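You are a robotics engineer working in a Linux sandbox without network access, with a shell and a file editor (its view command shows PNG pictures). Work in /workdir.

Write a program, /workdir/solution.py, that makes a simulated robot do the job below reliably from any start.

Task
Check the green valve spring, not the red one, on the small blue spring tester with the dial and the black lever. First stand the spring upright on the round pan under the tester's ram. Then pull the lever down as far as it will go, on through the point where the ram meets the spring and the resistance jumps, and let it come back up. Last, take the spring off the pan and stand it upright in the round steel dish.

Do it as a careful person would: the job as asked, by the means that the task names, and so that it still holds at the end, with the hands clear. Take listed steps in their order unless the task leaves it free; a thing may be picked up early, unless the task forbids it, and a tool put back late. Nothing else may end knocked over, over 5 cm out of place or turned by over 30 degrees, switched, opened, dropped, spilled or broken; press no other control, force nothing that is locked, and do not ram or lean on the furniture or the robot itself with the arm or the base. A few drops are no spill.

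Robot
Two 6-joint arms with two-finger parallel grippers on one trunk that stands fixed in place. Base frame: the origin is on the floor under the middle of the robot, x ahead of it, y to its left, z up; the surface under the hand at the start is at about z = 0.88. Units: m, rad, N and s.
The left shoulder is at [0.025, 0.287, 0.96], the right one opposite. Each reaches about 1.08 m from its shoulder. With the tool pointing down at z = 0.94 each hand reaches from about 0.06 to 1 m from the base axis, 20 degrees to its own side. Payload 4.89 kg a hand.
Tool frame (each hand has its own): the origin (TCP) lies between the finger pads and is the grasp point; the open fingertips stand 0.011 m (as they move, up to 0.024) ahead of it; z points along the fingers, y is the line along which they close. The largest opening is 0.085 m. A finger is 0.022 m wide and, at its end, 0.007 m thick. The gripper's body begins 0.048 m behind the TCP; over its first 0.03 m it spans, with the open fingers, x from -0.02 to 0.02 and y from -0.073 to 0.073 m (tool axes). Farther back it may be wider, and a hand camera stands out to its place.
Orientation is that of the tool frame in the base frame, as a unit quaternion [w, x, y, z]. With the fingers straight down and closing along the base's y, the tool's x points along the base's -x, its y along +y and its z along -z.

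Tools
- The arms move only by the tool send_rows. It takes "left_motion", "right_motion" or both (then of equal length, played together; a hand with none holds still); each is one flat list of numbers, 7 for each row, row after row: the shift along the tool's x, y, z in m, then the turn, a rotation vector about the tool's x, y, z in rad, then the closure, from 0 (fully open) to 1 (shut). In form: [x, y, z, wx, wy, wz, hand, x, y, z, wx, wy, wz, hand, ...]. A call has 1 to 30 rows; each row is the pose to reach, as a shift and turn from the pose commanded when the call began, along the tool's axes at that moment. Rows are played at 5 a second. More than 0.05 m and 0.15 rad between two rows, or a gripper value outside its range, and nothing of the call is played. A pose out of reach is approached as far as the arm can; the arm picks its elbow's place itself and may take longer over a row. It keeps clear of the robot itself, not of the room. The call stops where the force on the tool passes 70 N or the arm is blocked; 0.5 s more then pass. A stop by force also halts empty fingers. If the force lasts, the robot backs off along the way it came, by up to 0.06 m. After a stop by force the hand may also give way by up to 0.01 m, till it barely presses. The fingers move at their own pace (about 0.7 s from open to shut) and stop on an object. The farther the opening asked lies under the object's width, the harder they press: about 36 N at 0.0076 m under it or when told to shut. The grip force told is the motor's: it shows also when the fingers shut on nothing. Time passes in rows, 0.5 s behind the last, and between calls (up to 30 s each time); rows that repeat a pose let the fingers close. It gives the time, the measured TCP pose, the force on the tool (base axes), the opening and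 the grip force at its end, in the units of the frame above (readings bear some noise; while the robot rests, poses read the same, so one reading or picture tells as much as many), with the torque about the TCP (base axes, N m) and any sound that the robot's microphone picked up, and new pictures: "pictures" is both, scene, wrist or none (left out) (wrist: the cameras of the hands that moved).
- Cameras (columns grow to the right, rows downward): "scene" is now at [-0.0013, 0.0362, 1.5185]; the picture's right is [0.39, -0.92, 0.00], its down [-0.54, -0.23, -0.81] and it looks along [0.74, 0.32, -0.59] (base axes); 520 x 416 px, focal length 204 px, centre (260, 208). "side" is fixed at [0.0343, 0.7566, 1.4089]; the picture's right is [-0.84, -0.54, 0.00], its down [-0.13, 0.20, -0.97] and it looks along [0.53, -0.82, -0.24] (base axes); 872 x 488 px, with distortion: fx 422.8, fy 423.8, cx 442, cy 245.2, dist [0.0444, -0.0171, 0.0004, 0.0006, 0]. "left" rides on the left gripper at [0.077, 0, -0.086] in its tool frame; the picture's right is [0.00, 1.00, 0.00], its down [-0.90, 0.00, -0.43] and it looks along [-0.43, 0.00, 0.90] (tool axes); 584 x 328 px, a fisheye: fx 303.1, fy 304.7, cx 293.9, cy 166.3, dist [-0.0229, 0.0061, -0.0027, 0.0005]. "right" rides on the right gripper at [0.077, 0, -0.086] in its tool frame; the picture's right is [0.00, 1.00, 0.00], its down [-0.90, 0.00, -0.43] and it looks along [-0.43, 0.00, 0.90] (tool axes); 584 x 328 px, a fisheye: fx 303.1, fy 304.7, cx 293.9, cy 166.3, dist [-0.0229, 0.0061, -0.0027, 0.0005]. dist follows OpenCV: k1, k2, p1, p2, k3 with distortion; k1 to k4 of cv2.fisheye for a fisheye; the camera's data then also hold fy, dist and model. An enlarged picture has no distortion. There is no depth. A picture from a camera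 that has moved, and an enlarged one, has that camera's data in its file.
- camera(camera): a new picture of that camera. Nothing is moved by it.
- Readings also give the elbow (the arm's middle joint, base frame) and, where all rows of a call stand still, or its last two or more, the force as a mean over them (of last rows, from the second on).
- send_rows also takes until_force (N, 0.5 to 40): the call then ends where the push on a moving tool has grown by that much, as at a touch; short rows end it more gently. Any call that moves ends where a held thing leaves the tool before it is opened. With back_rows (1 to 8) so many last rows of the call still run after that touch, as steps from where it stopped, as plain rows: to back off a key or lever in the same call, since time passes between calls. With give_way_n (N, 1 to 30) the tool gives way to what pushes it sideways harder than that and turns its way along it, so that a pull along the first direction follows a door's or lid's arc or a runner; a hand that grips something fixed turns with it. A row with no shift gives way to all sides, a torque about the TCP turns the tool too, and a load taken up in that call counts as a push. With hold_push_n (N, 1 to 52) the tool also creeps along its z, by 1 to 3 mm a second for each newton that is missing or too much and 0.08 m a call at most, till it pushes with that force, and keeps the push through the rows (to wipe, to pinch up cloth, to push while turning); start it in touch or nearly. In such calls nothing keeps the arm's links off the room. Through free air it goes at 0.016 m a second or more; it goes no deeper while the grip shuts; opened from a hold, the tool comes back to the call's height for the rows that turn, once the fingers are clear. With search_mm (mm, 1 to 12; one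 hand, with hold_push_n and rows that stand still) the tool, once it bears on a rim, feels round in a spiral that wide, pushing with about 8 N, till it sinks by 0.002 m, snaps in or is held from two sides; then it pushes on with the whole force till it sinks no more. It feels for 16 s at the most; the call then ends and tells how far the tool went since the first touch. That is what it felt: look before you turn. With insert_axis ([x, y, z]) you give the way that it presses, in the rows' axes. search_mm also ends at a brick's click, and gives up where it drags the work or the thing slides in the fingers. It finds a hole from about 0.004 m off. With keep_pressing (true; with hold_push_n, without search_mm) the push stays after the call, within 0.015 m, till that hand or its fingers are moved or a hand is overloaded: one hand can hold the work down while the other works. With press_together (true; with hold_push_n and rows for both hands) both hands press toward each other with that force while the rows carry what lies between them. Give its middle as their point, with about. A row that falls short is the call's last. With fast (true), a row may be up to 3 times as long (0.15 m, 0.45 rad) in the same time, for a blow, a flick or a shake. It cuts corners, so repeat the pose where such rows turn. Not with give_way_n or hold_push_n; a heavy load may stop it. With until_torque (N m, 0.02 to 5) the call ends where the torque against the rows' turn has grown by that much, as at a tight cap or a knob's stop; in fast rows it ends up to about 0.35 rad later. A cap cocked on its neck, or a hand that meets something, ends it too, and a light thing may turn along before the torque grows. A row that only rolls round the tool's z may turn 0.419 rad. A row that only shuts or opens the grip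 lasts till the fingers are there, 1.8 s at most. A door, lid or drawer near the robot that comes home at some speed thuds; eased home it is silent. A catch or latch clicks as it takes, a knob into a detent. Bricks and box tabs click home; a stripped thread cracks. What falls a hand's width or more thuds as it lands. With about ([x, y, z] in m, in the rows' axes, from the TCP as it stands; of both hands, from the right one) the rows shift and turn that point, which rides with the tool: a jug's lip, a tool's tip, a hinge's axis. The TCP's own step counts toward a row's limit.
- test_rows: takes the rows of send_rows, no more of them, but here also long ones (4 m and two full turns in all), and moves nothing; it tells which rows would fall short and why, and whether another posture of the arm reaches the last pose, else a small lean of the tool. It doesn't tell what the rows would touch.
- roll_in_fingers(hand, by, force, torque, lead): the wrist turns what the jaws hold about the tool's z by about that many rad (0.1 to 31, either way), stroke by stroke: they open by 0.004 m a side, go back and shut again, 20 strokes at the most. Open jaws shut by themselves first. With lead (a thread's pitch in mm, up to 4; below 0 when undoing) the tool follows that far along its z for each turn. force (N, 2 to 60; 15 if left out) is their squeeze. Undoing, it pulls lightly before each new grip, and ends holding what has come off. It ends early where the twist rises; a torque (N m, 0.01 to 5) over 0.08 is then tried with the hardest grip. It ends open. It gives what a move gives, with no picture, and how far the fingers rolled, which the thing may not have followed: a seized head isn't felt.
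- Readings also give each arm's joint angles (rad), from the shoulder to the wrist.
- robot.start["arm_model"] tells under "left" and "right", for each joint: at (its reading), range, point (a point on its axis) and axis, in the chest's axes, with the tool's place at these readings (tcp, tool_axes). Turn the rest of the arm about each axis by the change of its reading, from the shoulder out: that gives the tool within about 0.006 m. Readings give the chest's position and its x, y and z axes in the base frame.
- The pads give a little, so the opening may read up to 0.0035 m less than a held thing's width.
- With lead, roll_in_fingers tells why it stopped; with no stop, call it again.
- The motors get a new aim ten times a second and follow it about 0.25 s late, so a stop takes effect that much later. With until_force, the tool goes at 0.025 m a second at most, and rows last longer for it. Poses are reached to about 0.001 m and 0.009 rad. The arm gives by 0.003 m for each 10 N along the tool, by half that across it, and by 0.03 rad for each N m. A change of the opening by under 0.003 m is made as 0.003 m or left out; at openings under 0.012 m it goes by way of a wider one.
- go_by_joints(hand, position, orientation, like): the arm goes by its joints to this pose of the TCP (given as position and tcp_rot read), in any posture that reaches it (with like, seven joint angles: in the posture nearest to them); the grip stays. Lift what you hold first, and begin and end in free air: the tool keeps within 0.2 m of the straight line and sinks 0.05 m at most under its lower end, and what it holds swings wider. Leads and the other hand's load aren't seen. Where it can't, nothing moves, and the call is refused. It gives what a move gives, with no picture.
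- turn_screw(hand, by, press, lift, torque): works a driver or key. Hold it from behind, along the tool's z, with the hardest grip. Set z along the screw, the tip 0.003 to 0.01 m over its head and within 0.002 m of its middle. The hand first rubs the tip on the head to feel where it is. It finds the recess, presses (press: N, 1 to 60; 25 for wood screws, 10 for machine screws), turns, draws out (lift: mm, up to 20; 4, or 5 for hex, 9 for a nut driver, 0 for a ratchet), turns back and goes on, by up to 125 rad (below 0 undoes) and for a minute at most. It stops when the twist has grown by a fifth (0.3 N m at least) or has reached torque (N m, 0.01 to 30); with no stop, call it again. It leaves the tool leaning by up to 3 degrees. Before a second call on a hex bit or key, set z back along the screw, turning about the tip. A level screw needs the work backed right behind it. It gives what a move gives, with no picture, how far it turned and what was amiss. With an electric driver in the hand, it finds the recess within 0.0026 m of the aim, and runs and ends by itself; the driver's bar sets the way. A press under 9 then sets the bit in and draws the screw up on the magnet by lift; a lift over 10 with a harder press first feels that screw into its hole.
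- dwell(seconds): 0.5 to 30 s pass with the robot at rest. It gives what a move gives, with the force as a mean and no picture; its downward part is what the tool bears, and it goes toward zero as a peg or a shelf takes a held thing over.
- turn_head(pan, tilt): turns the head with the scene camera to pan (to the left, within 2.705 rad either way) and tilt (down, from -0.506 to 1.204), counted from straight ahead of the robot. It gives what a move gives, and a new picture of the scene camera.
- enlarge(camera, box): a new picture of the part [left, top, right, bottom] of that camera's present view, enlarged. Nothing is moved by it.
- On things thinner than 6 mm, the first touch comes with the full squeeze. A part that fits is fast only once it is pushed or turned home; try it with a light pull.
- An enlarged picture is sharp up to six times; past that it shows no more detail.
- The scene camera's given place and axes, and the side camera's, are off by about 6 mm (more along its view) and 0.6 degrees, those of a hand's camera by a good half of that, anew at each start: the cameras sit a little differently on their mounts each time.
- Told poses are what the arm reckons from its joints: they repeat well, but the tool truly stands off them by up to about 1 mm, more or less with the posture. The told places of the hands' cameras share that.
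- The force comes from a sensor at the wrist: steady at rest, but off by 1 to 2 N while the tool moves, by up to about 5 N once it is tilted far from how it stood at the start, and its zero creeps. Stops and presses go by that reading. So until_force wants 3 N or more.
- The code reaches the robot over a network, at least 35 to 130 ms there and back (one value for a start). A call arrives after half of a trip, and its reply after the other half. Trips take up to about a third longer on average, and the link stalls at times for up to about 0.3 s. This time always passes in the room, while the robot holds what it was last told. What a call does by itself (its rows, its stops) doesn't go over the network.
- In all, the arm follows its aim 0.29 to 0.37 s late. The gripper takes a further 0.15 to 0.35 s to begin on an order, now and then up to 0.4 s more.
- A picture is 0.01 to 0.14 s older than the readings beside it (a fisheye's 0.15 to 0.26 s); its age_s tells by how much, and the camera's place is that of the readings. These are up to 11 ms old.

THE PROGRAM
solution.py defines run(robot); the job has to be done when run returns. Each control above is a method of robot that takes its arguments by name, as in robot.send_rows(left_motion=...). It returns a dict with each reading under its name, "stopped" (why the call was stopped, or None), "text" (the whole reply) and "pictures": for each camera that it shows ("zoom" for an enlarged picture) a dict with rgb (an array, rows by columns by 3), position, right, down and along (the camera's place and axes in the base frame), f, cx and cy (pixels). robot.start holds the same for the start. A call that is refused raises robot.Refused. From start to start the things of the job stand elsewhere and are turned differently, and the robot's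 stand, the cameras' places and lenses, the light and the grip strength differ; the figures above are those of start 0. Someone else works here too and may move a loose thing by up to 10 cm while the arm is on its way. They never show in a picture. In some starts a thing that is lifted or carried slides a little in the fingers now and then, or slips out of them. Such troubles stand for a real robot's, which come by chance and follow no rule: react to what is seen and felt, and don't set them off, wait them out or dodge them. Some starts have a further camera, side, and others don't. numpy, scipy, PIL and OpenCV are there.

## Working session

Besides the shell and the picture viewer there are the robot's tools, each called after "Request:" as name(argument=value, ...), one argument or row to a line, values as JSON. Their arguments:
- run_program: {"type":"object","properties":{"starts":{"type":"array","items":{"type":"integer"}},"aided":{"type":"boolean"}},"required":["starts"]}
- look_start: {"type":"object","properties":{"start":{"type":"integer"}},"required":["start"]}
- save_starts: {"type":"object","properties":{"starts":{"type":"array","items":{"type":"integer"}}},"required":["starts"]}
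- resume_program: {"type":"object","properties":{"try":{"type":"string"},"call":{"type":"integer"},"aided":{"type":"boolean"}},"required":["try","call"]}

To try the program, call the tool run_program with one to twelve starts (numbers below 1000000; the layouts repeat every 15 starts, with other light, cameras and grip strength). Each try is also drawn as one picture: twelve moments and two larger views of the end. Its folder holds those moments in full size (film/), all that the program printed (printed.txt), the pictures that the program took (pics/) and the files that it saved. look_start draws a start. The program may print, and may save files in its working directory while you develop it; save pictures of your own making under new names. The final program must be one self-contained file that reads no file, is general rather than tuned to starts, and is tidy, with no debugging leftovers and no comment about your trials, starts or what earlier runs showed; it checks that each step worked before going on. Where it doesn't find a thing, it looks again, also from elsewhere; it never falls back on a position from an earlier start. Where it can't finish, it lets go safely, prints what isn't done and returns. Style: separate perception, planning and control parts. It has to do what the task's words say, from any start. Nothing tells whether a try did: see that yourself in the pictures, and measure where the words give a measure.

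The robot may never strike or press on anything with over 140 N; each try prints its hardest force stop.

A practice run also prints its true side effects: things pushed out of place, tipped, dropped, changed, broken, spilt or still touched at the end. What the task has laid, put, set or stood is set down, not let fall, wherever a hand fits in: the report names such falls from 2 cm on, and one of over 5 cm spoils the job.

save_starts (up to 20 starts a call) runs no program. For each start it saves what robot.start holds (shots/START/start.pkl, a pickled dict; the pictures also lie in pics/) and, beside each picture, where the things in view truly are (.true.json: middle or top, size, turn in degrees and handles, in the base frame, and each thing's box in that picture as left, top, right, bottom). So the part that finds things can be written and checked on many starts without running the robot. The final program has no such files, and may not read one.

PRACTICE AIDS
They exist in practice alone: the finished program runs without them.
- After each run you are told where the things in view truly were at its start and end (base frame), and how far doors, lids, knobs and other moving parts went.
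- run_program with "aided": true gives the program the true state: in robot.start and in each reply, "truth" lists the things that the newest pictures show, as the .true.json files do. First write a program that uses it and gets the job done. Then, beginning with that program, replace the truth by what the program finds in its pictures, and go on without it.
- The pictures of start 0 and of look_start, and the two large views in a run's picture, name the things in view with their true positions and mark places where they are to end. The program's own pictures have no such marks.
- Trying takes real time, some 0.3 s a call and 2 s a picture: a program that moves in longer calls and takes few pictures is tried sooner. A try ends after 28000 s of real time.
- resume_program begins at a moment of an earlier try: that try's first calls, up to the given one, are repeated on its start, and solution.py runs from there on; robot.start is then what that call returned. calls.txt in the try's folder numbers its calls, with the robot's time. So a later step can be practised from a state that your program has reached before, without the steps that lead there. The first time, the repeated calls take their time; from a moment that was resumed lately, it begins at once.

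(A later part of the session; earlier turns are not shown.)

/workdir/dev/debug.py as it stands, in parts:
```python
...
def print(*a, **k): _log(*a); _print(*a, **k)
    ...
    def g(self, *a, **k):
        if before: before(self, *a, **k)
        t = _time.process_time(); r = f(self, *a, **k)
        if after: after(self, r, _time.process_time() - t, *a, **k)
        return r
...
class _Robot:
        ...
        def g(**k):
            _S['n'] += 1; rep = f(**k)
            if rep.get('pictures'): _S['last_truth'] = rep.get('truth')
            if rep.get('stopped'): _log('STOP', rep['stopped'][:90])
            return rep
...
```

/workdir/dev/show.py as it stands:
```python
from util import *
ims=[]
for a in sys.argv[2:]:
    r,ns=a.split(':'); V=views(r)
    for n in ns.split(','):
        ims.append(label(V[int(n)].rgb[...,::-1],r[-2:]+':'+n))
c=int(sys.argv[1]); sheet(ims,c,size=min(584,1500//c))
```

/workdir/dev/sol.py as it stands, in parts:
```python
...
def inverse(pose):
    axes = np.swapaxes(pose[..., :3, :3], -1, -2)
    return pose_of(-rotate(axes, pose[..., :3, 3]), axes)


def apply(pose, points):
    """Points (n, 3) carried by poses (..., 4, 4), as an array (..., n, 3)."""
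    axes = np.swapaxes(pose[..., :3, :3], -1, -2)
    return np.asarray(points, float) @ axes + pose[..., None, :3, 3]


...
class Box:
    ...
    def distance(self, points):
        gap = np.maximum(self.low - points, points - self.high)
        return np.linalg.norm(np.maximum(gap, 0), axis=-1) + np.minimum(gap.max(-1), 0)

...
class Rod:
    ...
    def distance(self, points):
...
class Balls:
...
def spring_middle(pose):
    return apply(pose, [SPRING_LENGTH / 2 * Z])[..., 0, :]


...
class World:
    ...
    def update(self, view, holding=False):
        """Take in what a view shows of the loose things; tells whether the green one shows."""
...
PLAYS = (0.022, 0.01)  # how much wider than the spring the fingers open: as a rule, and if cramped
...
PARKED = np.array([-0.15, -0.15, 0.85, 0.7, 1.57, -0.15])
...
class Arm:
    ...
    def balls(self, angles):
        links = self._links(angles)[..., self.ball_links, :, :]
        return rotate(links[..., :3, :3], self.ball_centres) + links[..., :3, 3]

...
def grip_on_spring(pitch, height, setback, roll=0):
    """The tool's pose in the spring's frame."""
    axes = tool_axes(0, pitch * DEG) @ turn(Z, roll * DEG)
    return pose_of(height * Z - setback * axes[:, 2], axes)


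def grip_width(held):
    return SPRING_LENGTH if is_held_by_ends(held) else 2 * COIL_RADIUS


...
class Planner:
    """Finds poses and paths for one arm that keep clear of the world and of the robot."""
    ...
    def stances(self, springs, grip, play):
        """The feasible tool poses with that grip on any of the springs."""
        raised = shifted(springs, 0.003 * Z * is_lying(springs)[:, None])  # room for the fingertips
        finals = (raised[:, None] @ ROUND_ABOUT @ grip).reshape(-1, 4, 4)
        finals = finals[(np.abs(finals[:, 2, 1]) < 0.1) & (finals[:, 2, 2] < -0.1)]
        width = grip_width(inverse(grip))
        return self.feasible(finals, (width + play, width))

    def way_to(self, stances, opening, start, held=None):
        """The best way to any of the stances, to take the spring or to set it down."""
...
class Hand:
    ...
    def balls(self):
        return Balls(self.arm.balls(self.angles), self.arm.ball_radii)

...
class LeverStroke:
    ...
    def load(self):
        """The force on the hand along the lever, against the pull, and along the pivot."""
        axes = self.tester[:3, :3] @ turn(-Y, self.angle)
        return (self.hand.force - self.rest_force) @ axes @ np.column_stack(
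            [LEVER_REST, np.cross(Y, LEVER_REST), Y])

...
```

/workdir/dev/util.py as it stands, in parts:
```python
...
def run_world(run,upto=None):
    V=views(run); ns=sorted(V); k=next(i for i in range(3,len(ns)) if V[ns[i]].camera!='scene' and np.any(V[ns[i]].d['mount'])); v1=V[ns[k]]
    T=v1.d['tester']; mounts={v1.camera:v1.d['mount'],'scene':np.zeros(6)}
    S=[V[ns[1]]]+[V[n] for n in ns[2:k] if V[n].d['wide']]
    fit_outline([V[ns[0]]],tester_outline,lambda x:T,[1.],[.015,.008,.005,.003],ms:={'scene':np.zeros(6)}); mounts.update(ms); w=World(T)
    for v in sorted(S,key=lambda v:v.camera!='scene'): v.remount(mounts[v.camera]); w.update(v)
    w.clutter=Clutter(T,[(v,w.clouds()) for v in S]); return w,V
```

Request:
run_program(
  starts=[171,186,306,321,336,351,182,183,184,185,187,188],
)

```text
start 171: the program ran to its end; ended at 291 s after 142 calls; force stops 0; side effects: none; picture: runs/034_start171/film.png
truly, at the start (base frame, m): valve spring middle [0.383, -0.634, 0.897], turned 133.0 degrees; spring tester pan top [0.569, -0.569, 0.965], turned -135.0 degrees; spring tester lever middle [0.495, -0.56, 1.235], turned to -0.0 degrees (shut 0.0, open 75.0); parts dish top [0.511, -0.322, 0.894], turned 3.0 degrees
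truly, at the end (base frame, m): valve spring middle [0.508, -0.324, 0.911], turned -75.0 degrees; spring tester pan top [0.569, -0.569, 0.965], turned -135.0 degrees; spring tester lever middle [0.495, -0.56, 1.235], turned to -0.0 degrees (shut 0.0, open 75.0); parts dish top [0.511, -0.322, 0.894], turned 3.0 degrees
truly, parts that move: spring tester lever turns from 0 (shut) to 75 (open) degrees: -0 at the start, -0 to 75 on the way, -0 at the end; spring tester ram slides from 0 (shut) to 40 (open) mm: 0 at the start, 0 to 40 on the way, 0 at the end; second spring retainer slides from 0 (shut) to 16 (open) mm: -0 at the start, -0 to -0 on the way, -0 at the end; first spring retainer slides from 0 (shut) to 16 (open) mm: -0 at the start, -0 to 16 on the way, -0 at the end; spark test button slides from 0 (shut) to 4 (open) mm: -0 at the start, -0 to -0 on the way, -0 at the end; spark plug tester hood turns from 0 (shut) to 100 (open) degrees: -0 at the start, -0 to -0 on the way, -0 at the end; bearing heater lid turns from 0 (shut) to 100 (open) degrees: -0 at the start, -0 to -0 on the way, -0 at the end; bearing heater switch turns from 0 (shut) to 90 (open) degrees: 0 at the start, 0 to 0 on the way, 0 at the end
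Done: the spring was tested and stands in the dish.

start 186: the program ran to its end; ended at 278 s after 127 calls; force stops 0; side effects: none; picture: runs/034_start186/film.png
truly, at the start (base frame, m): valve spring middle [0.383, -0.634, 0.897], turned 133.0 degrees; spring tester pan top [0.569, -0.569, 0.965], turned -135.0 degrees; spring tester lever middle [0.495, -0.56, 1.235], turned to -0.0 degrees (shut 0.0, open 75.0); parts dish top [0.511, -0.322, 0.894], turned 3.0 degrees
truly, at the end (base frame, m): valve spring middle [0.526, -0.332, 0.911], turned 169.0 degrees; spring tester pan top [0.569, -0.569, 0.965], turned -135.0 degrees; spring tester lever middle [0.495, -0.56, 1.235], turned to -0.0 degrees (shut 0.0, open 75.0); parts dish top [0.511, -0.322, 0.894], turned 3.0 degrees
truly, parts that move: spring tester lever turns from 0 (shut) to 75 (open) degrees: -0 at the start, -0 to 74.9 on the way, -0 at the end; spring tester ram slides from 0 (shut) to 40 (open) mm: 0 at the start, 0 to 40 on the way, 0 at the end; second spring retainer slides from 0 (shut) to 16 (open) mm: -0 at the start, -0 to -0 on the way, -0 at the end; first spring retainer slides from 0 (shut) to 16 (open) mm: -0 at the start, -0 to 16 on the way, -0 at the end; spark test button slides from 0 (shut) to 4 (open) mm: -0 at the start, -0 to -0 on the way, -0 at the end; spark plug tester hood turns from 0 (shut) to 100 (open) degrees: -0 at the start, -0 to -0 on the way, -0 at the end; spark plug tester switch turns from 0 (shut) to 90 (open) degrees: 0 at the start, 0 to 0 on the way, 0 at the end; bearing heater lid turns from 0 (shut) to 100 (open) degrees: -0 at the start, -0 to -0 on the way, -0 at the end
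Done: the spring was tested and stands in the dish.

start 306: the program ran to its end; ended at 291 s after 156 calls; force stops 0; side effects: none; picture: runs/034_start306/film.png
truly, at the start (base frame, m): valve spring middle [0.383, -0.634, 0.897], turned 133.0 degrees; spring tester pan top [0.569, -0.569, 0.965], turned -135.0 degrees; spring tester lever middle [0.495, -0.56, 1.235], turned to -0.0 degrees (shut 0.0, open 75.0); parts dish top [0.511, -0.322, 0.894], turned 3.0 degrees
truly, at the end (base frame, m): valve spring middle [0.523, -0.325, 0.911], turned -145.0 degrees; spring tester pan top [0.569, -0.569, 0.965], turned -135.0 degrees; spring tester lever middle [0.495, -0.56, 1.235], turned to -0.0 degrees (shut 0.0, open 75.0); parts dish top [0.511, -0.322, 0.894], turned 3.0 degrees
truly, parts that move: spring tester lever turns from 0 (shut) to 75 (open) degrees: -0 at the start, -0 to 75 on the way, -0 at the end; spring tester ram slides from 0 (shut) to 40 (open) mm: 0 at the start, 0 to 40 on the way, 0 at the end; second spring retainer slides from 0 (shut) to 16 (open) mm: -0 at the start, -0 to -0 on the way, -0 at the end; first spring retainer slides from 0 (shut) to 16 (open) mm: -0 at the start, -0 to 16 on the way, -0 at the end; bearing heater lid turns from 0 (shut) to 100 (open) degrees: -0 at the start, -0 to -0 on the way, -0 at the end; bearing heater switch turns from 0 (shut) to 90 (open) degrees: 0 at the start, 0 to 0 on the way, 0 at the end; spark test button slides from 0 (shut) to 4 (open) mm: -0 at the start, -0 to -0 on the way, -0 at the end; spark plug tester switch turns from 0 (shut) to 90 (open) degrees: 0 at the start, 0 to 0 on the way, 0 at the end
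Setback: stopped in row 9 (right hand): the held thing left the tool; the commanded pose is now the measured one
Done: the spring was tested and stands in the dish.

start 321: the program ran to its end; ended at 322 s after 149 calls; force stops 0; side effects: none; picture: runs/034_start321/film.png
truly, at the start (base frame, m): valve spring middle [0.383, -0.634, 0.897], turned 133.0 degrees; spring tester pan top [0.569, -0.569, 0.965], turned -135.0 degrees; spring tester lever middle [0.495, -0.56, 1.235], turned to -0.0 degrees (shut 0.0, open 75.0); parts dish top [0.511, -0.322, 0.894], turned 3.0 degrees
truly, at the end (base frame, m): valve spring middle [0.511, -0.327, 0.911], turned -80.0 degrees; spring tester pan top [0.569, -0.569, 0.965], turned -135.0 degrees; spring tester lever middle [0.495, -0.56, 1.235], turned to -0.0 degrees (shut 0.0, open 75.0); parts dish top [0.511, -0.322, 0.894], turned 3.0 degrees
truly, parts that move: spring tester lever turns from 0 (shut) to 75 (open) degrees: -0 at the start, -0 to 74.9 on the way, -0 at the end; spring tester ram slides from 0 (shut) to 40 (open) mm: 0 at the start, 0 to 40 on the way, 0 at the end; second spring retainer slides from 0 (shut) to 16 (open) mm: -0 at the start, -0 to -0 on the way, -0 at the end; first spring retainer slides from 0 (shut) to 16 (open) mm: -0 at the start, -0 to 16 on the way, -0 at the end; spark test button slides from 0 (shut) to 4 (open) mm: -0 at the start, -0 to -0 on the way, -0 at the end; spark plug tester hood turns from 0 (shut) to 100 (open) degrees: -0 at the start, -0 to -0 on the way, -0 at the end; spark plug tester switch turns from 0 (shut) to 90 (open) degrees: 0 at the start, 0 to 0 on the way, 0 at the end; plug cleaning button slides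 from 0 (shut) to 4 (open) mm: -0 at the start, -0 to -0 on the way, -0 at the end
Done: the spring was tested and stands in the dish.

start 336: the program ran to its end; ended at 240 s after 117 calls; force stops 0; side effects: none; picture: runs/034_start336/film.png
truly, at the start (base frame, m): valve spring middle [0.383, -0.634, 0.897], turned 133.0 degrees; spring tester pan top [0.569, -0.569, 0.965], turned -135.0 degrees; spring tester lever middle [0.495, -0.56, 1.235], turned to -0.0 degrees (shut 0.0, open 75.0); parts dish top [0.511, -0.322, 0.894], turned 3.0 degrees
truly, at the end (base frame, m): valve spring middle [0.517, -0.333, 0.911], turned -161.0 degrees; spring tester pan top [0.569, -0.569, 0.965], turned -135.0 degrees; spring tester lever middle [0.495, -0.56, 1.235], turned to -0.0 degrees (shut 0.0, open 75.0); parts dish top [0.511, -0.322, 0.894], turned 3.0 degrees
truly, parts that move: spring tester lever turns from 0 (shut) to 75 (open) degrees: -0 at the start, -0 to 75 on the way, -0 at the end; spring tester ram slides from 0 (shut) to 40 (open) mm: 0 at the start, 0 to 40 on the way, 0 at the end; second spring retainer slides from 0 (shut) to 16 (open) mm: -0 at the start, -0 to -0 on the way, -0 at the end; first spring retainer slides from 0 (shut) to 16 (open) mm: -0 at the start, -0 to 16 on the way, -0 at the end; spark test button slides from 0 (shut) to 4 (open) mm: -0 at the start, -0 to -0 on the way, -0 at the end; bearing heater lid turns from 0 (shut) to 100 (open) degrees: -0 at the start, -0 to -0 on the way, -0 at the end; bearing heater switch turns from 0 (shut) to 90 (open) degrees: 0 at the start, 0 to 0 on the way, 0 at the end; spark plug tester switch turns from 0 (shut) to 90 (open) degrees: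 0 at the start, 0 to 0 on the way, 0 at the end
Done: the spring was tested and stands in the dish.

start 351: the program ran to its end; ended at 700 s after 294 calls; force stops 0; side effects: none; picture: runs/034_start351/film.png
truly, at the start (base frame, m): valve spring middle [0.383, -0.634, 0.897], turned 133.0 degrees; spring tester pan top [0.569, -0.569, 0.965], turned -135.0 degrees; spring tester lever middle [0.495, -0.56, 1.235], turned to -0.0 degrees (shut 0.0, open 75.0); parts dish top [0.511, -0.322, 0.894], turned 3.0 degrees
truly, at the end (base frame, m): valve spring middle [0.519, -0.314, 0.911], turned -5.0 degrees; spring tester pan top [0.569, -0.569, 0.965], turned -135.0 degrees; spring tester lever middle [0.495, -0.56, 1.235], turned to -0.0 degrees (shut 0.0, open 75.0); parts dish top [0.513, -0.321, 0.894], turned 3.0 degrees
truly, parts that move: spring tester lever turns from 0 (shut) to 75 (open) degrees: -0 at the start, -0 to 74.9 on the way, -0 at the end; spring tester ram slides from 0 (shut) to 40 (open) mm: 0 at the start, 0 to 39.9 on the way, 0 at the end; second spring retainer slides from 0 (shut) to 16 (open) mm: -0 at the start, -0 to -0 on the way, -0 at the end; first spring retainer slides from 0 (shut) to 16 (open) mm: -0 at the start, -0 to 16 on the way, -0 at the end; spark test button slides from 0 (shut) to 4 (open) mm: -0 at the start, -0 to -0 on the way, -0 at the end; bearing heater lid turns from 0 (shut) to 100 (open) degrees: -0 at the start, -0 to -0 on the way, -0 at the end; bearing heater switch turns from 0 (shut) to 90 (open) degrees: 0 at the start, 0 to 0 on the way, 0 at the end; spark plug tester switch turns from 0 (shut) to 90 (open) degrees: 0 at the start, 0 to 0 on the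 way, 0 at the end
Setback: stopped in row 11 (right hand): the held thing left the tool; the commanded pose is now the measured one
Setback: no free path was found
Setback: no free path was found
Setback: stopped in row 7 (right hand): the held thing left the tool; the commanded pose is now the measured one
Setback: no free path was found
Setback: no free path was found
Setback: stopped in row 22 (right hand): the held thing left the tool; the commanded pose is now the measured one
Setback: stopped in row 8 (right hand): the held thing left the tool; the commanded pose is now the measured one
Done: the spring was tested and stands in the dish.

start 182: the program ran to its end; ended at 240 s after 117 calls; force stops 0; side effects: none; picture: runs/034_start182/film.png
truly, at the start (base frame, m): valve spring middle [0.574, -0.129, 0.897], turned -161.0 degrees; spring tester pan top [0.755, -0.05, 0.965], turned -90.0 degrees; spring tester lever middle [0.696, -0.096, 1.235], turned to -0.0 degrees (shut 0.0, open 75.0); parts dish top [0.59, 0.014, 0.894], turned 110.0 degrees
truly, at the end (base frame, m): valve spring middle [0.588, 0.011, 0.911], turned -121.0 degrees; spring tester pan top [0.755, -0.05, 0.965], turned -90.0 degrees; spring tester lever middle [0.696, -0.096, 1.235], turned to -0.0 degrees (shut 0.0, open 75.0); parts dish top [0.59, 0.014, 0.894], turned 110.0 degrees
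truly, parts that move: spring tester lever turns from 0 (shut) to 75 (open) degrees: -0 at the start, -0 to 75 on the way, -0 at the end; first spring retainer slides from 0 (shut) to 16 (open) mm: -0 at the start, -0 to 16 on the way, -0 at the end; spring tester ram slides from 0 (shut) to 40 (open) mm: 0 at the start, 0 to 40 on the way, 0 at the end; second spring retainer slides from 0 (shut) to 16 (open) mm: -0 at the start, -0 to -0 on the way, -0 at the end; bearing heater lid turns from 0 (shut) to 100 (open) degrees: -0 at the start, -0 to -0 on the way, -0 at the end; bearing heater switch turns from 0 (shut) to 90 (open) degrees: 0 at the start, 0 to 0 on the way, 0 at the end; spark test button slides from 0 (shut) to 4 (open) mm: -0 at the start, -0 to -0 on the way, -0 at the end; spark plug tester hood turns from 0 (shut) to 100 (open) degrees: -0 at the start, -0 to -0 on the way, -0 at the end
Done: the spring was tested and stands in the dish.

start 183: the program ran to its end; ended at 244 s after 116 calls; force stops 0; side effects: none; picture: runs/034_start183/film.png
truly, at the start (base frame, m): valve spring middle [0.739, -0.222, 0.897], turned -130.0 degrees; spring tester pan top [0.755, -0.1, 0.965], turned -90.0 degrees; spring tester lever middle [0.696, -0.146, 1.235], turned to -0.0 degrees (shut 0.0, open 75.0); parts dish top [0.545, 0.029, 0.894], turned 18.0 degrees
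truly, at the end (base frame, m): valve spring middle [0.544, 0.028, 0.911], turned -60.0 degrees; spring tester pan top [0.755, -0.1, 0.965], turned -90.0 degrees; spring tester lever middle [0.696, -0.146, 1.235], turned to -0.0 degrees (shut 0.0, open 75.0); parts dish top [0.545, 0.029, 0.894], turned 18.0 degrees
truly, parts that move: spring tester lever turns from 0 (shut) to 75 (open) degrees: -0 at the start, -0 to 74.9 on the way, -0 at the end; spring tester ram slides from 0 (shut) to 40 (open) mm: 0 at the start, 0 to 40 on the way, 0 at the end; first spring retainer slides from 0 (shut) to 16 (open) mm: -0 at the start, -0 to 16 on the way, -0 at the end; second spring retainer slides from 0 (shut) to 16 (open) mm: -0 at the start, -0 to -0 on the way, -0 at the end; bearing heater lid turns from 0 (shut) to 100 (open) degrees: -0 at the start, -0 to -0 on the way, -0 at the end; bearing heater switch turns from 0 (shut) to 90 (open) degrees: 0 at the start, 0 to 0 on the way, 0 at the end; spark test button slides from 0 (shut) to 4 (open) mm: -0 at the start, -0 to -0 on the way, -0 at the end; spark plug tester hood turns from 0 (shut) to 100 (open) degrees: -0 at the start, -0 to -0 on the way, -0 at the end
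Done: the spring was tested and stands in the dish.

start 184: the program ran to its end; ended at 338 s after 142 calls; force stops 0; side effects: valve spring tipped; spring tester lever was not taken as far as it goes; picture: runs/034_start184/film.png
truly, at the start (base frame, m): valve spring middle [0.534, -0.211, 0.897], turned 8.0 degrees; spring tester pan top [0.755, -0.1, 0.965], turned -90.0 degrees; spring tester lever middle [0.696, -0.146, 1.235], turned to -0.0 degrees (shut 0.0, open 75.0); parts dish top [0.587, -0.087, 0.894], turned 164.0 degrees
truly, at the end (base frame, m): valve spring middle [0.797, -0.369, 0.903], turned -45.0 degrees; spring tester pan top [0.755, -0.1, 0.965], turned -90.0 degrees; spring tester lever middle [0.696, -0.146, 1.235], turned to -0.0 degrees (shut 0.0, open 75.0); parts dish top [0.587, -0.087, 0.894], turned 164.0 degrees
truly, parts that move: spring tester lever turns from 0 (shut) to 75 (open) degrees: -0 at the start, -0 to -0 on the way, -0 at the end; first spring retainer slides from 0 (shut) to 16 (open) mm: -0 at the start, -0 to 1 on the way, -0 at the end; spring tester ram slides from 0 (shut) to 40 (open) mm: 0 at the start, 0 to 0 on the way, 0 at the end; second spring retainer slides from 0 (shut) to 16 (open) mm: -0 at the start, -0 to -0 on the way, -0 at the end; bearing heater lid turns from 0 (shut) to 100 (open) degrees: -0 at the start, -0 to -0 on the way, -0 at the end; bearing heater switch turns from 0 (shut) to 90 (open) degrees: 0 at the start, 0 to 0 on the way, 0 at the end; spark test button slides from 0 (shut) to 4 (open) mm: -0 at the start, -0 to -0 on the way, -0 at the end; spark plug tester hood turns from 0 (shut) to 100 (open) degrees: -0 at the start, -0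 to -0 on the way, -0 at the end
Setback: stopped in row 8 (right hand): the held thing left the tool; the commanded pose is now the measured one
Setback: stopped in row 21 (right hand): the held thing left the tool; the commanded pose is now the measured one
Stopped: neither arm can get at the spring where it is. Not done: stand the green spring on the pan; pull the lever and let it come back up; stand the spring in the dish; take the hand away

start 185: the program ran to its end; ended at 262 s after 123 calls; force stops 0; side effects: none; picture: runs/034_start185/film.png
truly, at the start (base frame, m): valve spring middle [0.502, -0.095, 0.897], turned -30.0 degrees; spring tester pan top [0.705, 0.1, 0.965], turned -90.0 degrees; spring tester lever middle [0.646, 0.054, 1.235], turned to -0.0 degrees (shut 0.0, open 75.0); parts dish top [0.606, 0.281, 0.894], turned -89.0 degrees
truly, at the end (base frame, m): valve spring middle [0.603, 0.28, 0.911], turned 59.0 degrees; spring tester pan top [0.705, 0.1, 0.965], turned -90.0 degrees; spring tester lever middle [0.646, 0.054, 1.235], turned to -0.0 degrees (shut 0.0, open 75.0); parts dish top [0.606, 0.281, 0.894], turned -89.0 degrees
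truly, parts that move: spring tester lever turns from 0 (shut) to 75 (open) degrees: -0 at the start, -0 to 75 on the way, -0 at the end; spring tester ram slides from 0 (shut) to 40 (open) mm: 0 at the start, 0 to 40 on the way, 0 at the end; first spring retainer slides from 0 (shut) to 16 (open) mm: -0 at the start, -0 to 16 on the way, -0 at the end; spark test button slides from 0 (shut) to 4 (open) mm: -0 at the start, -0 to -0 on the way, -0 at the end; spark plug tester switch turns from 0 (shut) to 90 (open) degrees: 0 at the start, 0 to 0 on the way, 0 at the end; spark plug tester hood turns from 0 (shut) to 100 (open) degrees: -0 at the start, -0 to -0 on the way, -0 at the end; plug cleaning button slides from 0 (shut) to 4 (open) mm: -0 at the start, -0 to -0 on the way, -0 at the end; second spring retainer slides from 0 (shut) to 16 (open) mm: -0 at the start, -0 to -0 on the way, -0 at the end
Done: the spring was tested and stands in the dish.

start 187: the program ran to its end; ended at 294 s after 143 calls; force stops 0; side effects: none; picture: runs/034_start187/film.png
truly, at the start (base frame, m): valve spring middle [0.637, -0.174, 0.897], turned 166.0 degrees; spring tester pan top [0.755, -0.1, 0.965], turned -90.0 degrees; spring tester lever middle [0.696, -0.146, 1.235], turned to -0.0 degrees (shut 0.0, open 75.0); parts dish top [0.564, 0.023, 0.894], turned 31.0 degrees
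truly, at the end (base frame, m): valve spring middle [0.572, 0.032, 0.911], turned 140.0 degrees; spring tester pan top [0.755, -0.1, 0.965], turned -90.0 degrees; spring tester lever middle [0.696, -0.146, 1.235], turned to -0.0 degrees (shut 0.0, open 75.0); parts dish top [0.564, 0.023, 0.894], turned 31.0 degrees
truly, parts that move: spring tester lever turns from 0 (shut) to 75 (open) degrees: -0 at the start, -0 to 75 on the way, -0 at the end; spring tester ram slides from 0 (shut) to 40 (open) mm: 0 at the start, 0 to 40 on the way, 0 at the end; second spring retainer slides from 0 (shut) to 16 (open) mm: -0 at the start, -0 to -0 on the way, -0 at the end; first spring retainer slides from 0 (shut) to 16 (open) mm: -0 at the start, -0 to 16 on the way, -0 at the end; spark test button slides from 0 (shut) to 4 (open) mm: -0 at the start, -0 to -0 on the way, -0 at the end; bearing heater lid turns from 0 (shut) to 100 (open) degrees: -0 at the start, -0 to -0 on the way, -0 at the end; bearing heater switch turns from 0 (shut) to 90 (open) degrees: 0 at the start, 0 to 0 on the way, 0 at the end; spark plug tester hood turns from 0 (shut) to 100 (open) degrees: -0 at the start, -0 to -0 on the way, -0 at the end
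Setback: stopped in row 18 (right hand): the held thing left the tool; the commanded pose is now the measured one
Done: the spring was tested and stands in the dish.

start 188: the program ran to its end; ended at 238 s after 116 calls; force stops 0; side effects: none; picture: runs/034_start188/film.png
truly, at the start (base frame, m): valve spring middle [0.469, 0.064, 0.897], turned -166.0 degrees; spring tester pan top [0.755, -0.05, 0.965], turned -90.0 degrees; spring tester lever middle [0.696, -0.096, 1.235], turned to -0.0 degrees (shut 0.0, open 75.0); parts dish top [0.645, 0.156, 0.894], turned 174.0 degrees
truly, at the end (base frame, m): valve spring middle [0.651, 0.165, 0.911], turned -178.0 degrees; spring tester pan top [0.755, -0.05, 0.965], turned -90.0 degrees; spring tester lever middle [0.696, -0.096, 1.235], turned to -0.0 degrees (shut 0.0, open 75.0); parts dish top [0.645, 0.156, 0.894], turned 174.0 degrees
truly, parts that move: spring tester lever turns from 0 (shut) to 75 (open) degrees: -0 at the start, -0 to 75 on the way, -0 at the end; second spring retainer slides from 0 (shut) to 16 (open) mm: -0 at the start, -0 to -0 on the way, -0 at the end; spring tester ram slides from 0 (shut) to 40 (open) mm: 0 at the start, 0 to 40 on the way, 0 at the end; first spring retainer slides from 0 (shut) to 16 (open) mm: -0 at the start, -0 to 16 on the way, -0 at the end; bearing heater lid turns from 0 (shut) to 100 (open) degrees: -0 at the start, -0 to -0 on the way, -0 at the end; spark test button slides from 0 (shut) to 4 (open) mm: -0 at the start, -0 to -0 on the way, -0 at the end; spark plug tester switch turns from 0 (shut) to 90 (open) degrees: 0 at the start, 0 to 0 on the way, 0 at the end; bearing heater switch turns from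 0 (shut) to 90 (open) degrees: 0 at the start, 0 to 0 on the way, 0 at the end
Done: the spring was tested and stands in the dish.
```

```bash
cd /workdir && grep -v "aim" runs/034_start184/log.txt | cut -c1-200 | tail -n +14
```

```text
[ 22  22.9]  see#17 right G (array([ 0.535, -0.211,  0.9  ]), 1) R [ 0.742 -0.31   0.9  ] D [ 0.589 -0.087  0.897]
[ 22  22.9]  see#21 right G - R - D [ 0.586 -0.083  0.897]
[ 22  22.9] survey True right tester [ 0.756  -0.1003  0.8827] yaw -0.02 mount [-0.0015 -0.0015  0.0066 -0.001   0.0006  0.0031]
[ 22  22.9] transfer 1.3s ('at [ 0.529 -0.215  0.909] z [ 0.71  0.59 -0.39] y [ 0.64 -0.77  0.  ] open 56 worth 8.0 q5 -0.6', True)
[ 23  40.3] travel 0.1s [-0.45 -0.06  2.26 -0.16 -0.58 -0.71] (41, 0.055)
[ 25  42.1]  see#25 right G (array([ 0.533, -0.212,  0.9  ]), 1) R [0.852 0.458 0.897] D [ 0.586 -0.091  0.897]
[ 27  46.4]  see#27 right G (array([ 0.534, -0.212,  0.9  ]), 1) R - D [ 0.587 -0.091  0.897]
[ 30  52.2]  see#30 right G (array([ 0.534, -0.212,  0.9  ]), 1) R - D -
[ 31  55.4] clasp True 0.0348 35.7 F [-3.1  2.6 -0.2]
[ 35  60.5]  see#35 right G - R - D [ 0.586 -0.091  0.897]
[ 35  60.5] grip False c [-33.5   0.   28. ] pitch 22.2 true [] w 0.0344
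[ 35  60.5] unload 0.2s at [ 0.563 -0.285  0.941] z [ 0.87  0.32 -0.38] y [ 0.34 -0.94  0.  ] open 56 worth 19.8 q5 -0.9
[ 35  60.5] travel 0.1s [-0.42 -0.23  2.27 -0.05 -0.87 -0.35] (20, 0.052)
[ 37  64.5]  see#37 right G - R [ 0.742 -0.311  0.9  ] D -
[ 37  64.5] grip True c [-34.4   0.   28.8] pitch 21.8 true [] w 0.0344
[ 39  68.5]  see#39 right G - R [ 0.742 -0.31   0.9  ] D -
[ 39  68.5] grip True c [-34.2   0.   28.9] pitch 21.8 true [] w 0.0344
[ 42  74.6] STOP stopped in row 23 (right hand): the force on the tool changed by as much as was asked; the
[ 42  79.8] feel True left 31.1 F [-3.6  2.1  2.2] T [-0.11 -0.23 -0.48]
[ 48  87.5]  see#48 right G (array([ 0.574, -0.281,  0.9  ]), 1) R [ 0.741 -0.31   0.9  ] D -
[ 48  87.5] transfer 1.1s ('at [ 0.567 -0.283  0.909] z [ 0.87  0.31 -0.39] y [ 0.34 -0.94  0.  ] open 56 worth 9.6 q5 -0.8', True)
[ 48  87.5] travel 0.0s [-0.46 -0.19  2.37  0.05 -0.84 -0.39] (11, 0.04)
[ 50  92.1]  see#50 right G (array([ 0.574, -0.281,  0.9  ]), 1) R [ 0.741 -0.31   0.9  ] D -
[ 52  97.7]  see#52 right G (array([ 0.574, -0.281,  0.9  ]), 1) R [ 0.741 -0.311  0.9  ] D -
[ 55 104.0]  see#55 right G (array([ 0.574, -0.281,  0.9  ]), 1) R [ 0.743 -0.309  0.9  ] D -
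[ 56 108.8] clasp True 0.034 35.8 F [-3.9  2.3 -0.5]
[ 60 113.7]  see#60 right G - R [ 0.742 -0.31   0.9  ] D -
[ 60 113.7] grip True c [-7.5  0.  13.5] pitch 22.1 true [] w 0.034
[ 60 113.7] unload 0.2s at [ 0.749 -0.107  0.997] z [ 0.71  0.6  -0.38] y [ 0.64 -0.77  0.  ] open 56 worth 8.4 q5 -0.9
[ 60 113.7] travel 0.1s [-0.08  0.3   1.76 -0.03 -0.86 -0.36] (62, 0.027)
[ 61 113.7] STOP stopped in row 8 (right hand): the held thing left the tool; the commanded pose is now the
[ 61 118.6] move miss (array([-0.0005, -0.0005, -0.0003]), array([0.0042, 0.0047, 0.0026])) [-3.4  2.5 -0.5] [-0.082  0.302  1.759 -0.033 -0.867 -0.363] 
[ 62 121.3] Setback: stopped in row 8 (right hand): the held thing left the tool; the commanded pose is now the measured one
[ 64 123.4]  see#64 right G (array([ 0.648, -0.215,  0.897]), 0) R - D -
[ 64 123.4] travel 0.1s [ 0.22  0.05  1.84 -0.39 -1.74  0.14] (54, 0.062)
[ 66 127.5]  see#66 right G (array([ 0.646, -0.215,  0.897]), 0) R [ 0.742 -0.309  0.9  ] D -
[ 66 127.5] transfer 0.2s ('at [ 0.658 -0.22   0.913] z [-0.32  0.15 -0.93] y [-0.42 -0.91  0.  ] open 56 worth -3.8 q5 1.4', True)
[ 66 127.5] travel 0.2s [ 0.04  0.52  1.23  1.42  1.41 -2.7 ] (183, 0.013)
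[ 72 145.7]  see#72 right G (array([ 0.649, -0.214,  0.897]), 0) R - D -
[ 74 148.8]  see#74 right G (array([ 0.648, -0.214,  0.897]), 0) R - D -
[ 77 155.1]  see#77 right G (array([ 0.647, -0.214,  0.897]), 0) R - D -
[ 78 158.2] clasp True 0.0359 35.7 F [ 1.7 -0.3  0.9]
[ 82 162.9]  see#82 right G - R - D -
[ 82 162.9] grip True c [-7.7  0.  20.3] pitch 20.9 true [] w 0.0359
[ 82 162.9] unload 0.2s at [ 0.746 -0.113  0.999] z [ 0.6   0.72 -0.36] y [ 0.77 -0.64  0.  ] open 56 worth 8.8 q5 0.6
[ 82 162.9] travel 0.4s [-0.19  0.44  2.14  3.49  0.62  2.58] (184, 0.01)
[ 84 168.7] STOP stopped in row 21 (right hand): the held thing left the tool; the commanded pose is now th
[ 84 173.4] move miss (array([ 0.0536, -0.0351, -0.0165]), array([-0.341 ,  0.2653,  1.4922])) [-1.8  1.7 -0.2] [-0.112  0.368  1.806  2.655  0.878  0.784] 
[ 85 176.1] Setback: stopped in row 21 (right hand): the held thing left the tool; the commanded pose is now the measured one
[ 87 178.2]  see#87 right G - R - D -
[ 88 178.2]  see#88 right G - R [ 0.742 -0.311  0.9  ] D -
[ 89 178.2]  see#89 scene G (array([ 0.798, -0.364,  0.897]), 0) R [ 0.74  -0.311  0.9  ] D [ 0.586 -0.087  0.897]
[ 89 178.2] travel 0.2s [-0.21  0.    1.92 -0.15 -1.38 -0.1 ] (156, 0.023)
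[ 93 193.3]  see#93 right G (array([ 0.798, -0.365,  0.897]), 0) R [ 0.742 -0.31   0.9  ] D -
[ 93 193.3] transfer 5.3s None
[ 93 193.3] roll 0.2s at [ 0.792 -0.351  0.938] z [ 0.46 -0.55 -0.69] y [ 0.77  0.64 -0.  ] open 0 worth -12.8 q5 2.3 [-0.0263  0.0096  0.    ]
[ 94 203.2] travel 0.4s [0.21 0.51 1.69 2.64 2.26 0.91] (185, 0.024)
[ 99 218.6]  see#99 right G (array([ 0.802, -0.367,  0.897]), 0) R - D -
[ 99 218.6] transfer 4.6s None
[ 99 218.6] roll 0.3s None [-0.018   0.0214  0.    ]
[ 99 218.6] travel 0.3s [-0.15 -0.15  0.85  0.7   1.57 -0.15] (143, 0.023)
[101 234.2] travel 0.1s [ 0.63 -0.06  1.86  0.23 -1.78  0.  ] (154, 0.06)
[107 243.4] travel 0.1s [ 0.38  0.08  1.67 -0.23 -1.36 -0.09] (43, 0.06)
[111 245.5] travel 0.1s [ 0.66  0.26  1.26 -0.79 -1.75  0.16] (57, 0.061)
[115 247.3] travel 0.1s [ 0.58  0.14  1.61 -0.23 -1.7   0.06] (35, 0.062)
[119 249.0] pads [-4.7881  1.5939 -3.2491] 0.92
[119 249.0]  see#107 scene G (array([ 0.795, -0.392,  0.897]), 0) R [ 0.74  -0.313  0.9  ] D [ 0.587 -0.087  0.897]
[119 249.0]  see#111 scene G (array([ 0.795, -0.391,  0.897]), 0) R [ 0.739 -0.312  0.9  ] D [ 0.586 -0.086  0.897]
[119 249.0]  see#115 scene G (array([ 0.794, -0.391,  0.897]), 0) R [ 0.739 -0.312  0.9  ] D [ 0.585 -0.085  0.897]
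[119 249.0]  see#119 scene G (array([ 0.793, -0.39 ,  0.897]), 0) R [ 0.741 -0.313  0.9  ] D [ 0.586 -0.086  0.897]
[119 249.0]  see#106 left G (array([ 0.812, -0.383,  0.897]), 0) R [ 0.74  -0.311  0.9  ] D -
[119 249.0]  see#110 left G (array([ 0.807, -0.386,  0.897]), 0) R [ 0.744 -0.312  0.9  ] D -
[119 249.0]  see#114 left G (array([ 0.802, -0.377,  0.897]), 0) R [ 0.741 -0.311  0.9  ] D [ 0.587 -0.086  0.897]
[119 249.0]  see#118 left G (array([ 0.801, -0.378,  0.897]), 0) R [ 0.741 -0.31   0.9  ] D [ 0.589 -0.085  0.897]
[119 249.0] survey True left tester [ 0.7559 -0.1014  0.8828] yaw -0.35 mount [-0.0049  0.0017 -0.0035 -0.0027 -0.0027 -0.0076]
[120 249.0]  see#120 left G (array([ 0.808, -0.378,  0.9  ]), 1) R [ 0.741 -0.31   0.9  ] D [ 0.587 -0.086  0.897]
[120 249.0] transfer 0.3s None
[120 249.0] roll 0.1s None [-0.014   0.0242  0.    ]
[120 249.0] travel 0.1s [-0.15 -0.15  0.85  0.7   1.57 -0.15] (158, 0.066)
[124 287.9]  see#124 right G - R - D [ 0.591 -0.088  0.897]
[125 287.9]  see#125 right G - R - D [ 0.592 -0.089  0.897]
[126 287.9]  see#126 scene G (array([ 0.807, -0.381,  0.9  ]), 1) R [ 0.739 -0.312  0.9  ] D [ 0.587 -0.087  0.897]
[126 287.9] transfer 2.7s None
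[126 287.9] roll 0.2s at [ 0.8   -0.368  0.956] z [ 0.2  -0.54 -0.82] y [ 0.94  0.34 -0.  ] open 0 worth 8.4 q5 2.2 [-0.018   0.0214  0.    ]
[126 287.9] travel 0.0s [-0.15 -0.15  0.85  0.7   1.57 -0.15] (2, 0.067)
[128 295.8]  see#128 left G - R - D [ 0.591 -0.087  0.897]
[129 295.8]  see#129 left G (array([ 0.813, -0.386,  0.9  ]), 1) R [ 0.745 -0.318  0.9  ] D [ 0.59  -0.088  0.897]
[129 295.8] transfer 0.3s None
[129 295.8] roll 0.1s None [-0.014   0.0242  0.    ]
[129 295.8] travel 0.0s [-0.15 -0.15  0.85  0.7   1.57 -0.15] (1, 0.067)
[131 300.8]  see#131 right G - R - D [ 0.588 -0.088  0.897]
[132 300.8]  see#132 right G - R - D [ 0.589 -0.089  0.897]
[133 300.8]  see#133 scene G (array([ 0.806, -0.38 ,  0.897]), 0) R [ 0.739 -0.311  0.9  ] D [ 0.586 -0.09   0.897]
[133 300.8] travel 0.2s [-0.04  0.24  1.48 -0.56 -1.7   0.11] (147, 0.025)
[138 317.2]  see#138 right G (array([ 0.8  , -0.368,  0.897]), 0) R [ 0.742 -0.311  0.9  ] D -
[138 317.2] transfer 5.7s None
[138 317.2] roll 0.3s at [ 0.797 -0.35   0.935] z [ 0.54 -0.64 -0.54] y [ 0.77  0.64 -0.  ] open 0 worth -4.1 q5 2.4 [-0.0276  0.0049  0.    ]
[138 317.2] travel 0.3s [-0.15 -0.15  0.85  0.7   1.57 -0.15] (147, 0.026)
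[142 337.6] Stopped: neither arm can get at the spring where it is. Not done: stand the green spring on the pan; pull the lever and let it come back up; stand the spring in the dish; take the hand awa
[142 337.6] END
```

View /workdir/runs/034_start184/film.png

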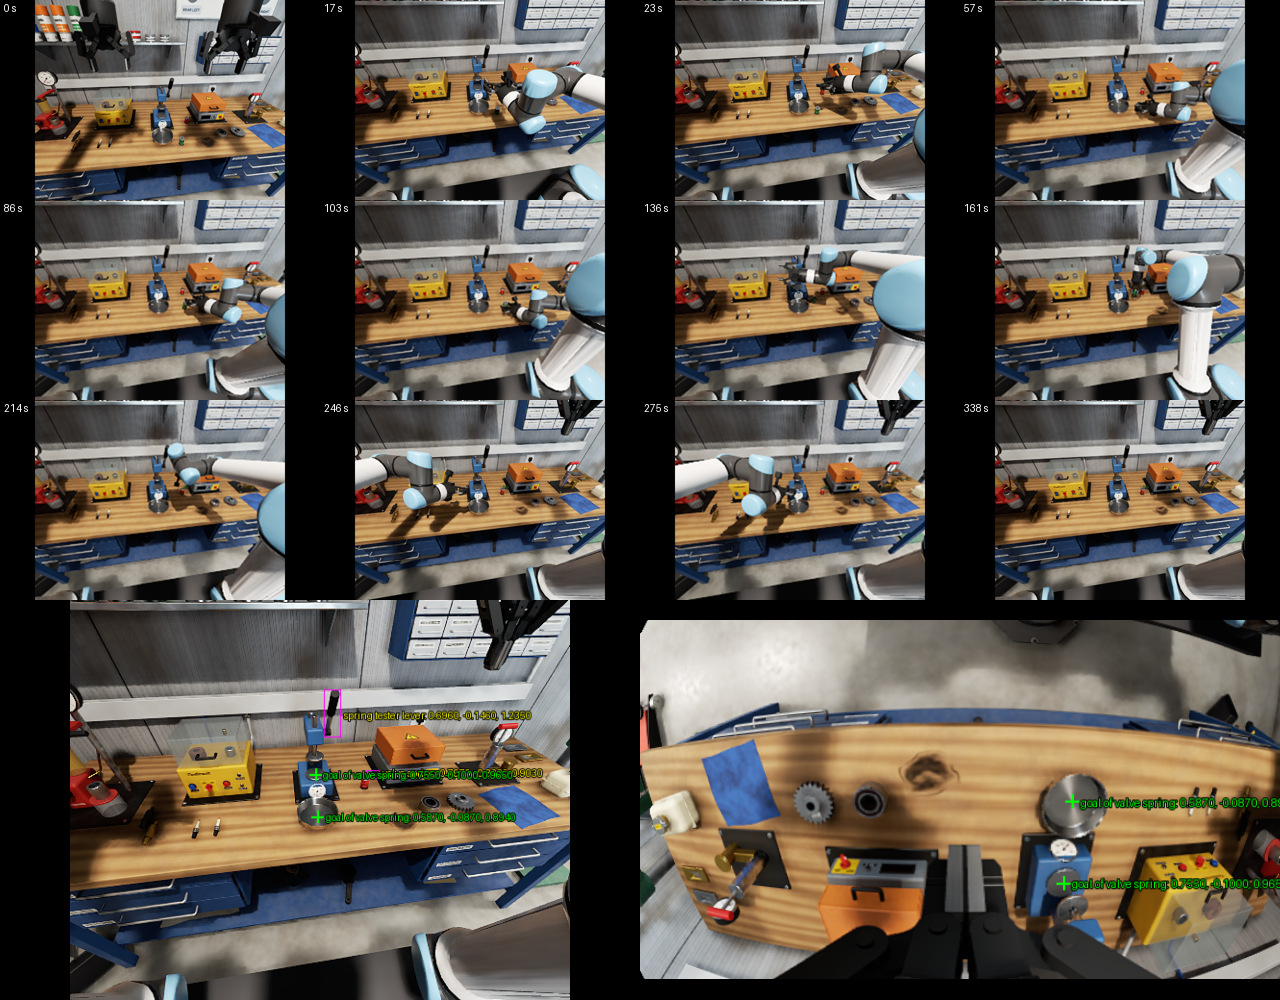

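```bash
cd /workdir/dev && python show.py 3 034_start184:93,99,138
```

```text
(no output)
```

View /workdir/v/a.png

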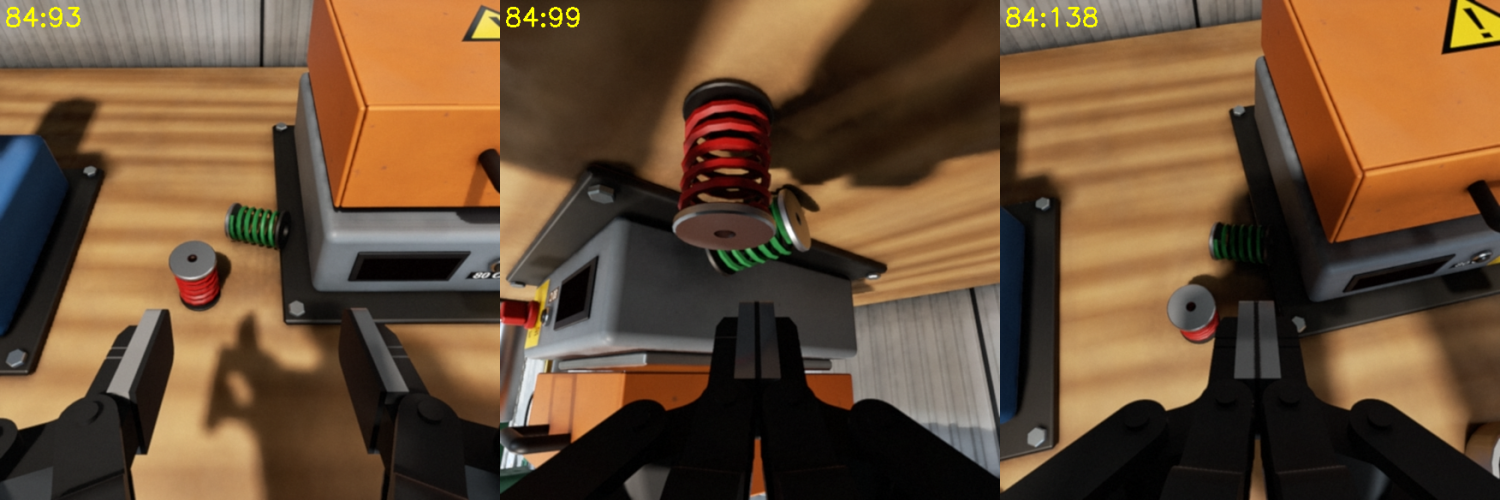

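```bash
cd /workdir/dev && cat > r4.py <<'EOF'
from util import *
W=pickle.load(open('worlds.pkl','rb')); A=W[4][1]; ob=Balls(A['left'].balls(PARKED),A['left'].ball_radii)
w,V=run_world('034_start184')
for n in (93,138):
    w.green=None; w.update(V[n]); g=w.green; print(n,spring_middle(g),g[:3,2],'clutter gap',w.clutter.distance(apply(g,[0*Z,.024*Z,.0485*Z])))
    P=Planner(w,A['right'],np.array([-0.21,0,1.92,-0.15,-1.38,-0.1]),ob)
    for pitch,h,sb,roll in product((25,40,55),(.032,.04),(.012,.016),(0,180)):
        grip=grip_on_spring(pitch,h,sb,roll); out=[]
        for play in PLAYS:
            st=P.stances(g[None],grip,play); way=len(st[0]) and P.way_to(st,grip_width(inverse(grip))+play,P.angles)
            out.append((len(st[0]) and round(st[2].max()*1e3),way and round(way.worth*1e3)))
        print(pitch,h,sb,roll,out)
pickle.dump(w,open('/tmp/w184.pkl','wb'))
EOF
python r4.py
```

```text
93 [ 0.8053 -0.3561  0.8967] [0.0916 0.9958 0.    ] clutter gap [0.0051 0.029  0.0534]
25 0.032 0.012 0 [(0, 0), (0, 0)]
25 0.032 0.012 180 [(0, 0), (0, 0)]
25 0.032 0.016 0 [(0, 0), (0, 0)]
25 0.032 0.016 180 [(0, 0), (0, 0)]
25 0.04 0.012 0 [(0, 0), (0, 0)]
25 0.04 0.012 180 [(0, 0), (0, 0)]
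25 0.04 0.016 0 [(0, 0), (0, 0)]
25 0.04 0.016 180 [(0, 0), (0, 0)]
40 0.032 0.012 0 [(0, 0), (0, 0)]
40 0.032 0.012 180 [(0, 0), (0, 0)]
40 0.032 0.016 0 [(0, 0), (0, 0)]
40 0.032 0.016 180 [(0, 0), (0, 0)]
40 0.04 0.012 0 [(0, 0), (0, 0)]
40 0.04 0.012 180 [(0, 0), (0, 0)]
40 0.04 0.016 0 [(0, 0), (0, 0)]
40 0.04 0.016 180 [(0, 0), (0, 0)]
55 0.032 0.012 0 [(0, 0), (0, 0)]
55 0.032 0.012 180 [(0, 0), (0, 0)]
55 0.032 0.016 0 [(0, 0), (0, 0)]
55 0.032 0.016 180 [(0, 0), (0, 0)]
55 0.04 0.012 0 [(0, 0), (0, 0)]
55 0.04 0.012 180 [(0, 0), (0, 0)]
55 0.04 0.016 0 [(0, 0), (0, 0)]
55 0.04 0.016 180 [(0, 0), (0, 0)]
138 [ 0.8024 -0.3609  0.8967] [0.2758 0.9612 0.    ] clutter gap [0.0011 0.0242 0.0478]
25 0.032 0.012 0 [(0, 0), (0, 0)]
25 0.032 0.012 180 [(0, 0), (0, 0)]
25 0.032 0.016 0 [(0, 0), (0, 0)]
25 0.032 0.016 180 [(0, 0), (0, 0)]
25 0.04 0.012 0 [(0, 0), (0, 0)]
25 0.04 0.012 180 [(0, 0), (0, 0)]
25 0.04 0.016 0 [(0, 0), (4, None)]
25 0.04 0.016 180 [(0, 0), (0, 0)]
40 0.032 0.012 0 [(0, 0), (0, 0)]
40 0.032 0.012 180 [(0, 0), (0, 0)]
40 0.032 0.016 0 [(0, 0), (0, 0)]
40 0.032 0.016 180 [(0, 0), (0, 0)]
40 0.04 0.012 0 [(0, 0), (0, 0)]
40 0.04 0.012 180 [(0, 0), (0, 0)]
40 0.04 0.016 0 [(0, 0), (0, 0)]
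40 0.04 0.016 180 [(0, 0), (0, 0)]
55 0.032 0.012 0 [(0, 0), (0, 0)]
55 0.032 0.012 180 [(0, 0), (0, 0)]
55 0.032 0.016 0 [(0, 0), (0, 0)]
55 0.032 0.016 180 [(0, 0), (0, 0)]
55 0.04 0.012 0 [(0, 0), (0, 0)]
55 0.04 0.012 180 [(0, 0), (0, 0)]
55 0.04 0.016 0 [(0, 0), (0, 0)]
55 0.04 0.016 180 [(0, 0), (4, None)]
```

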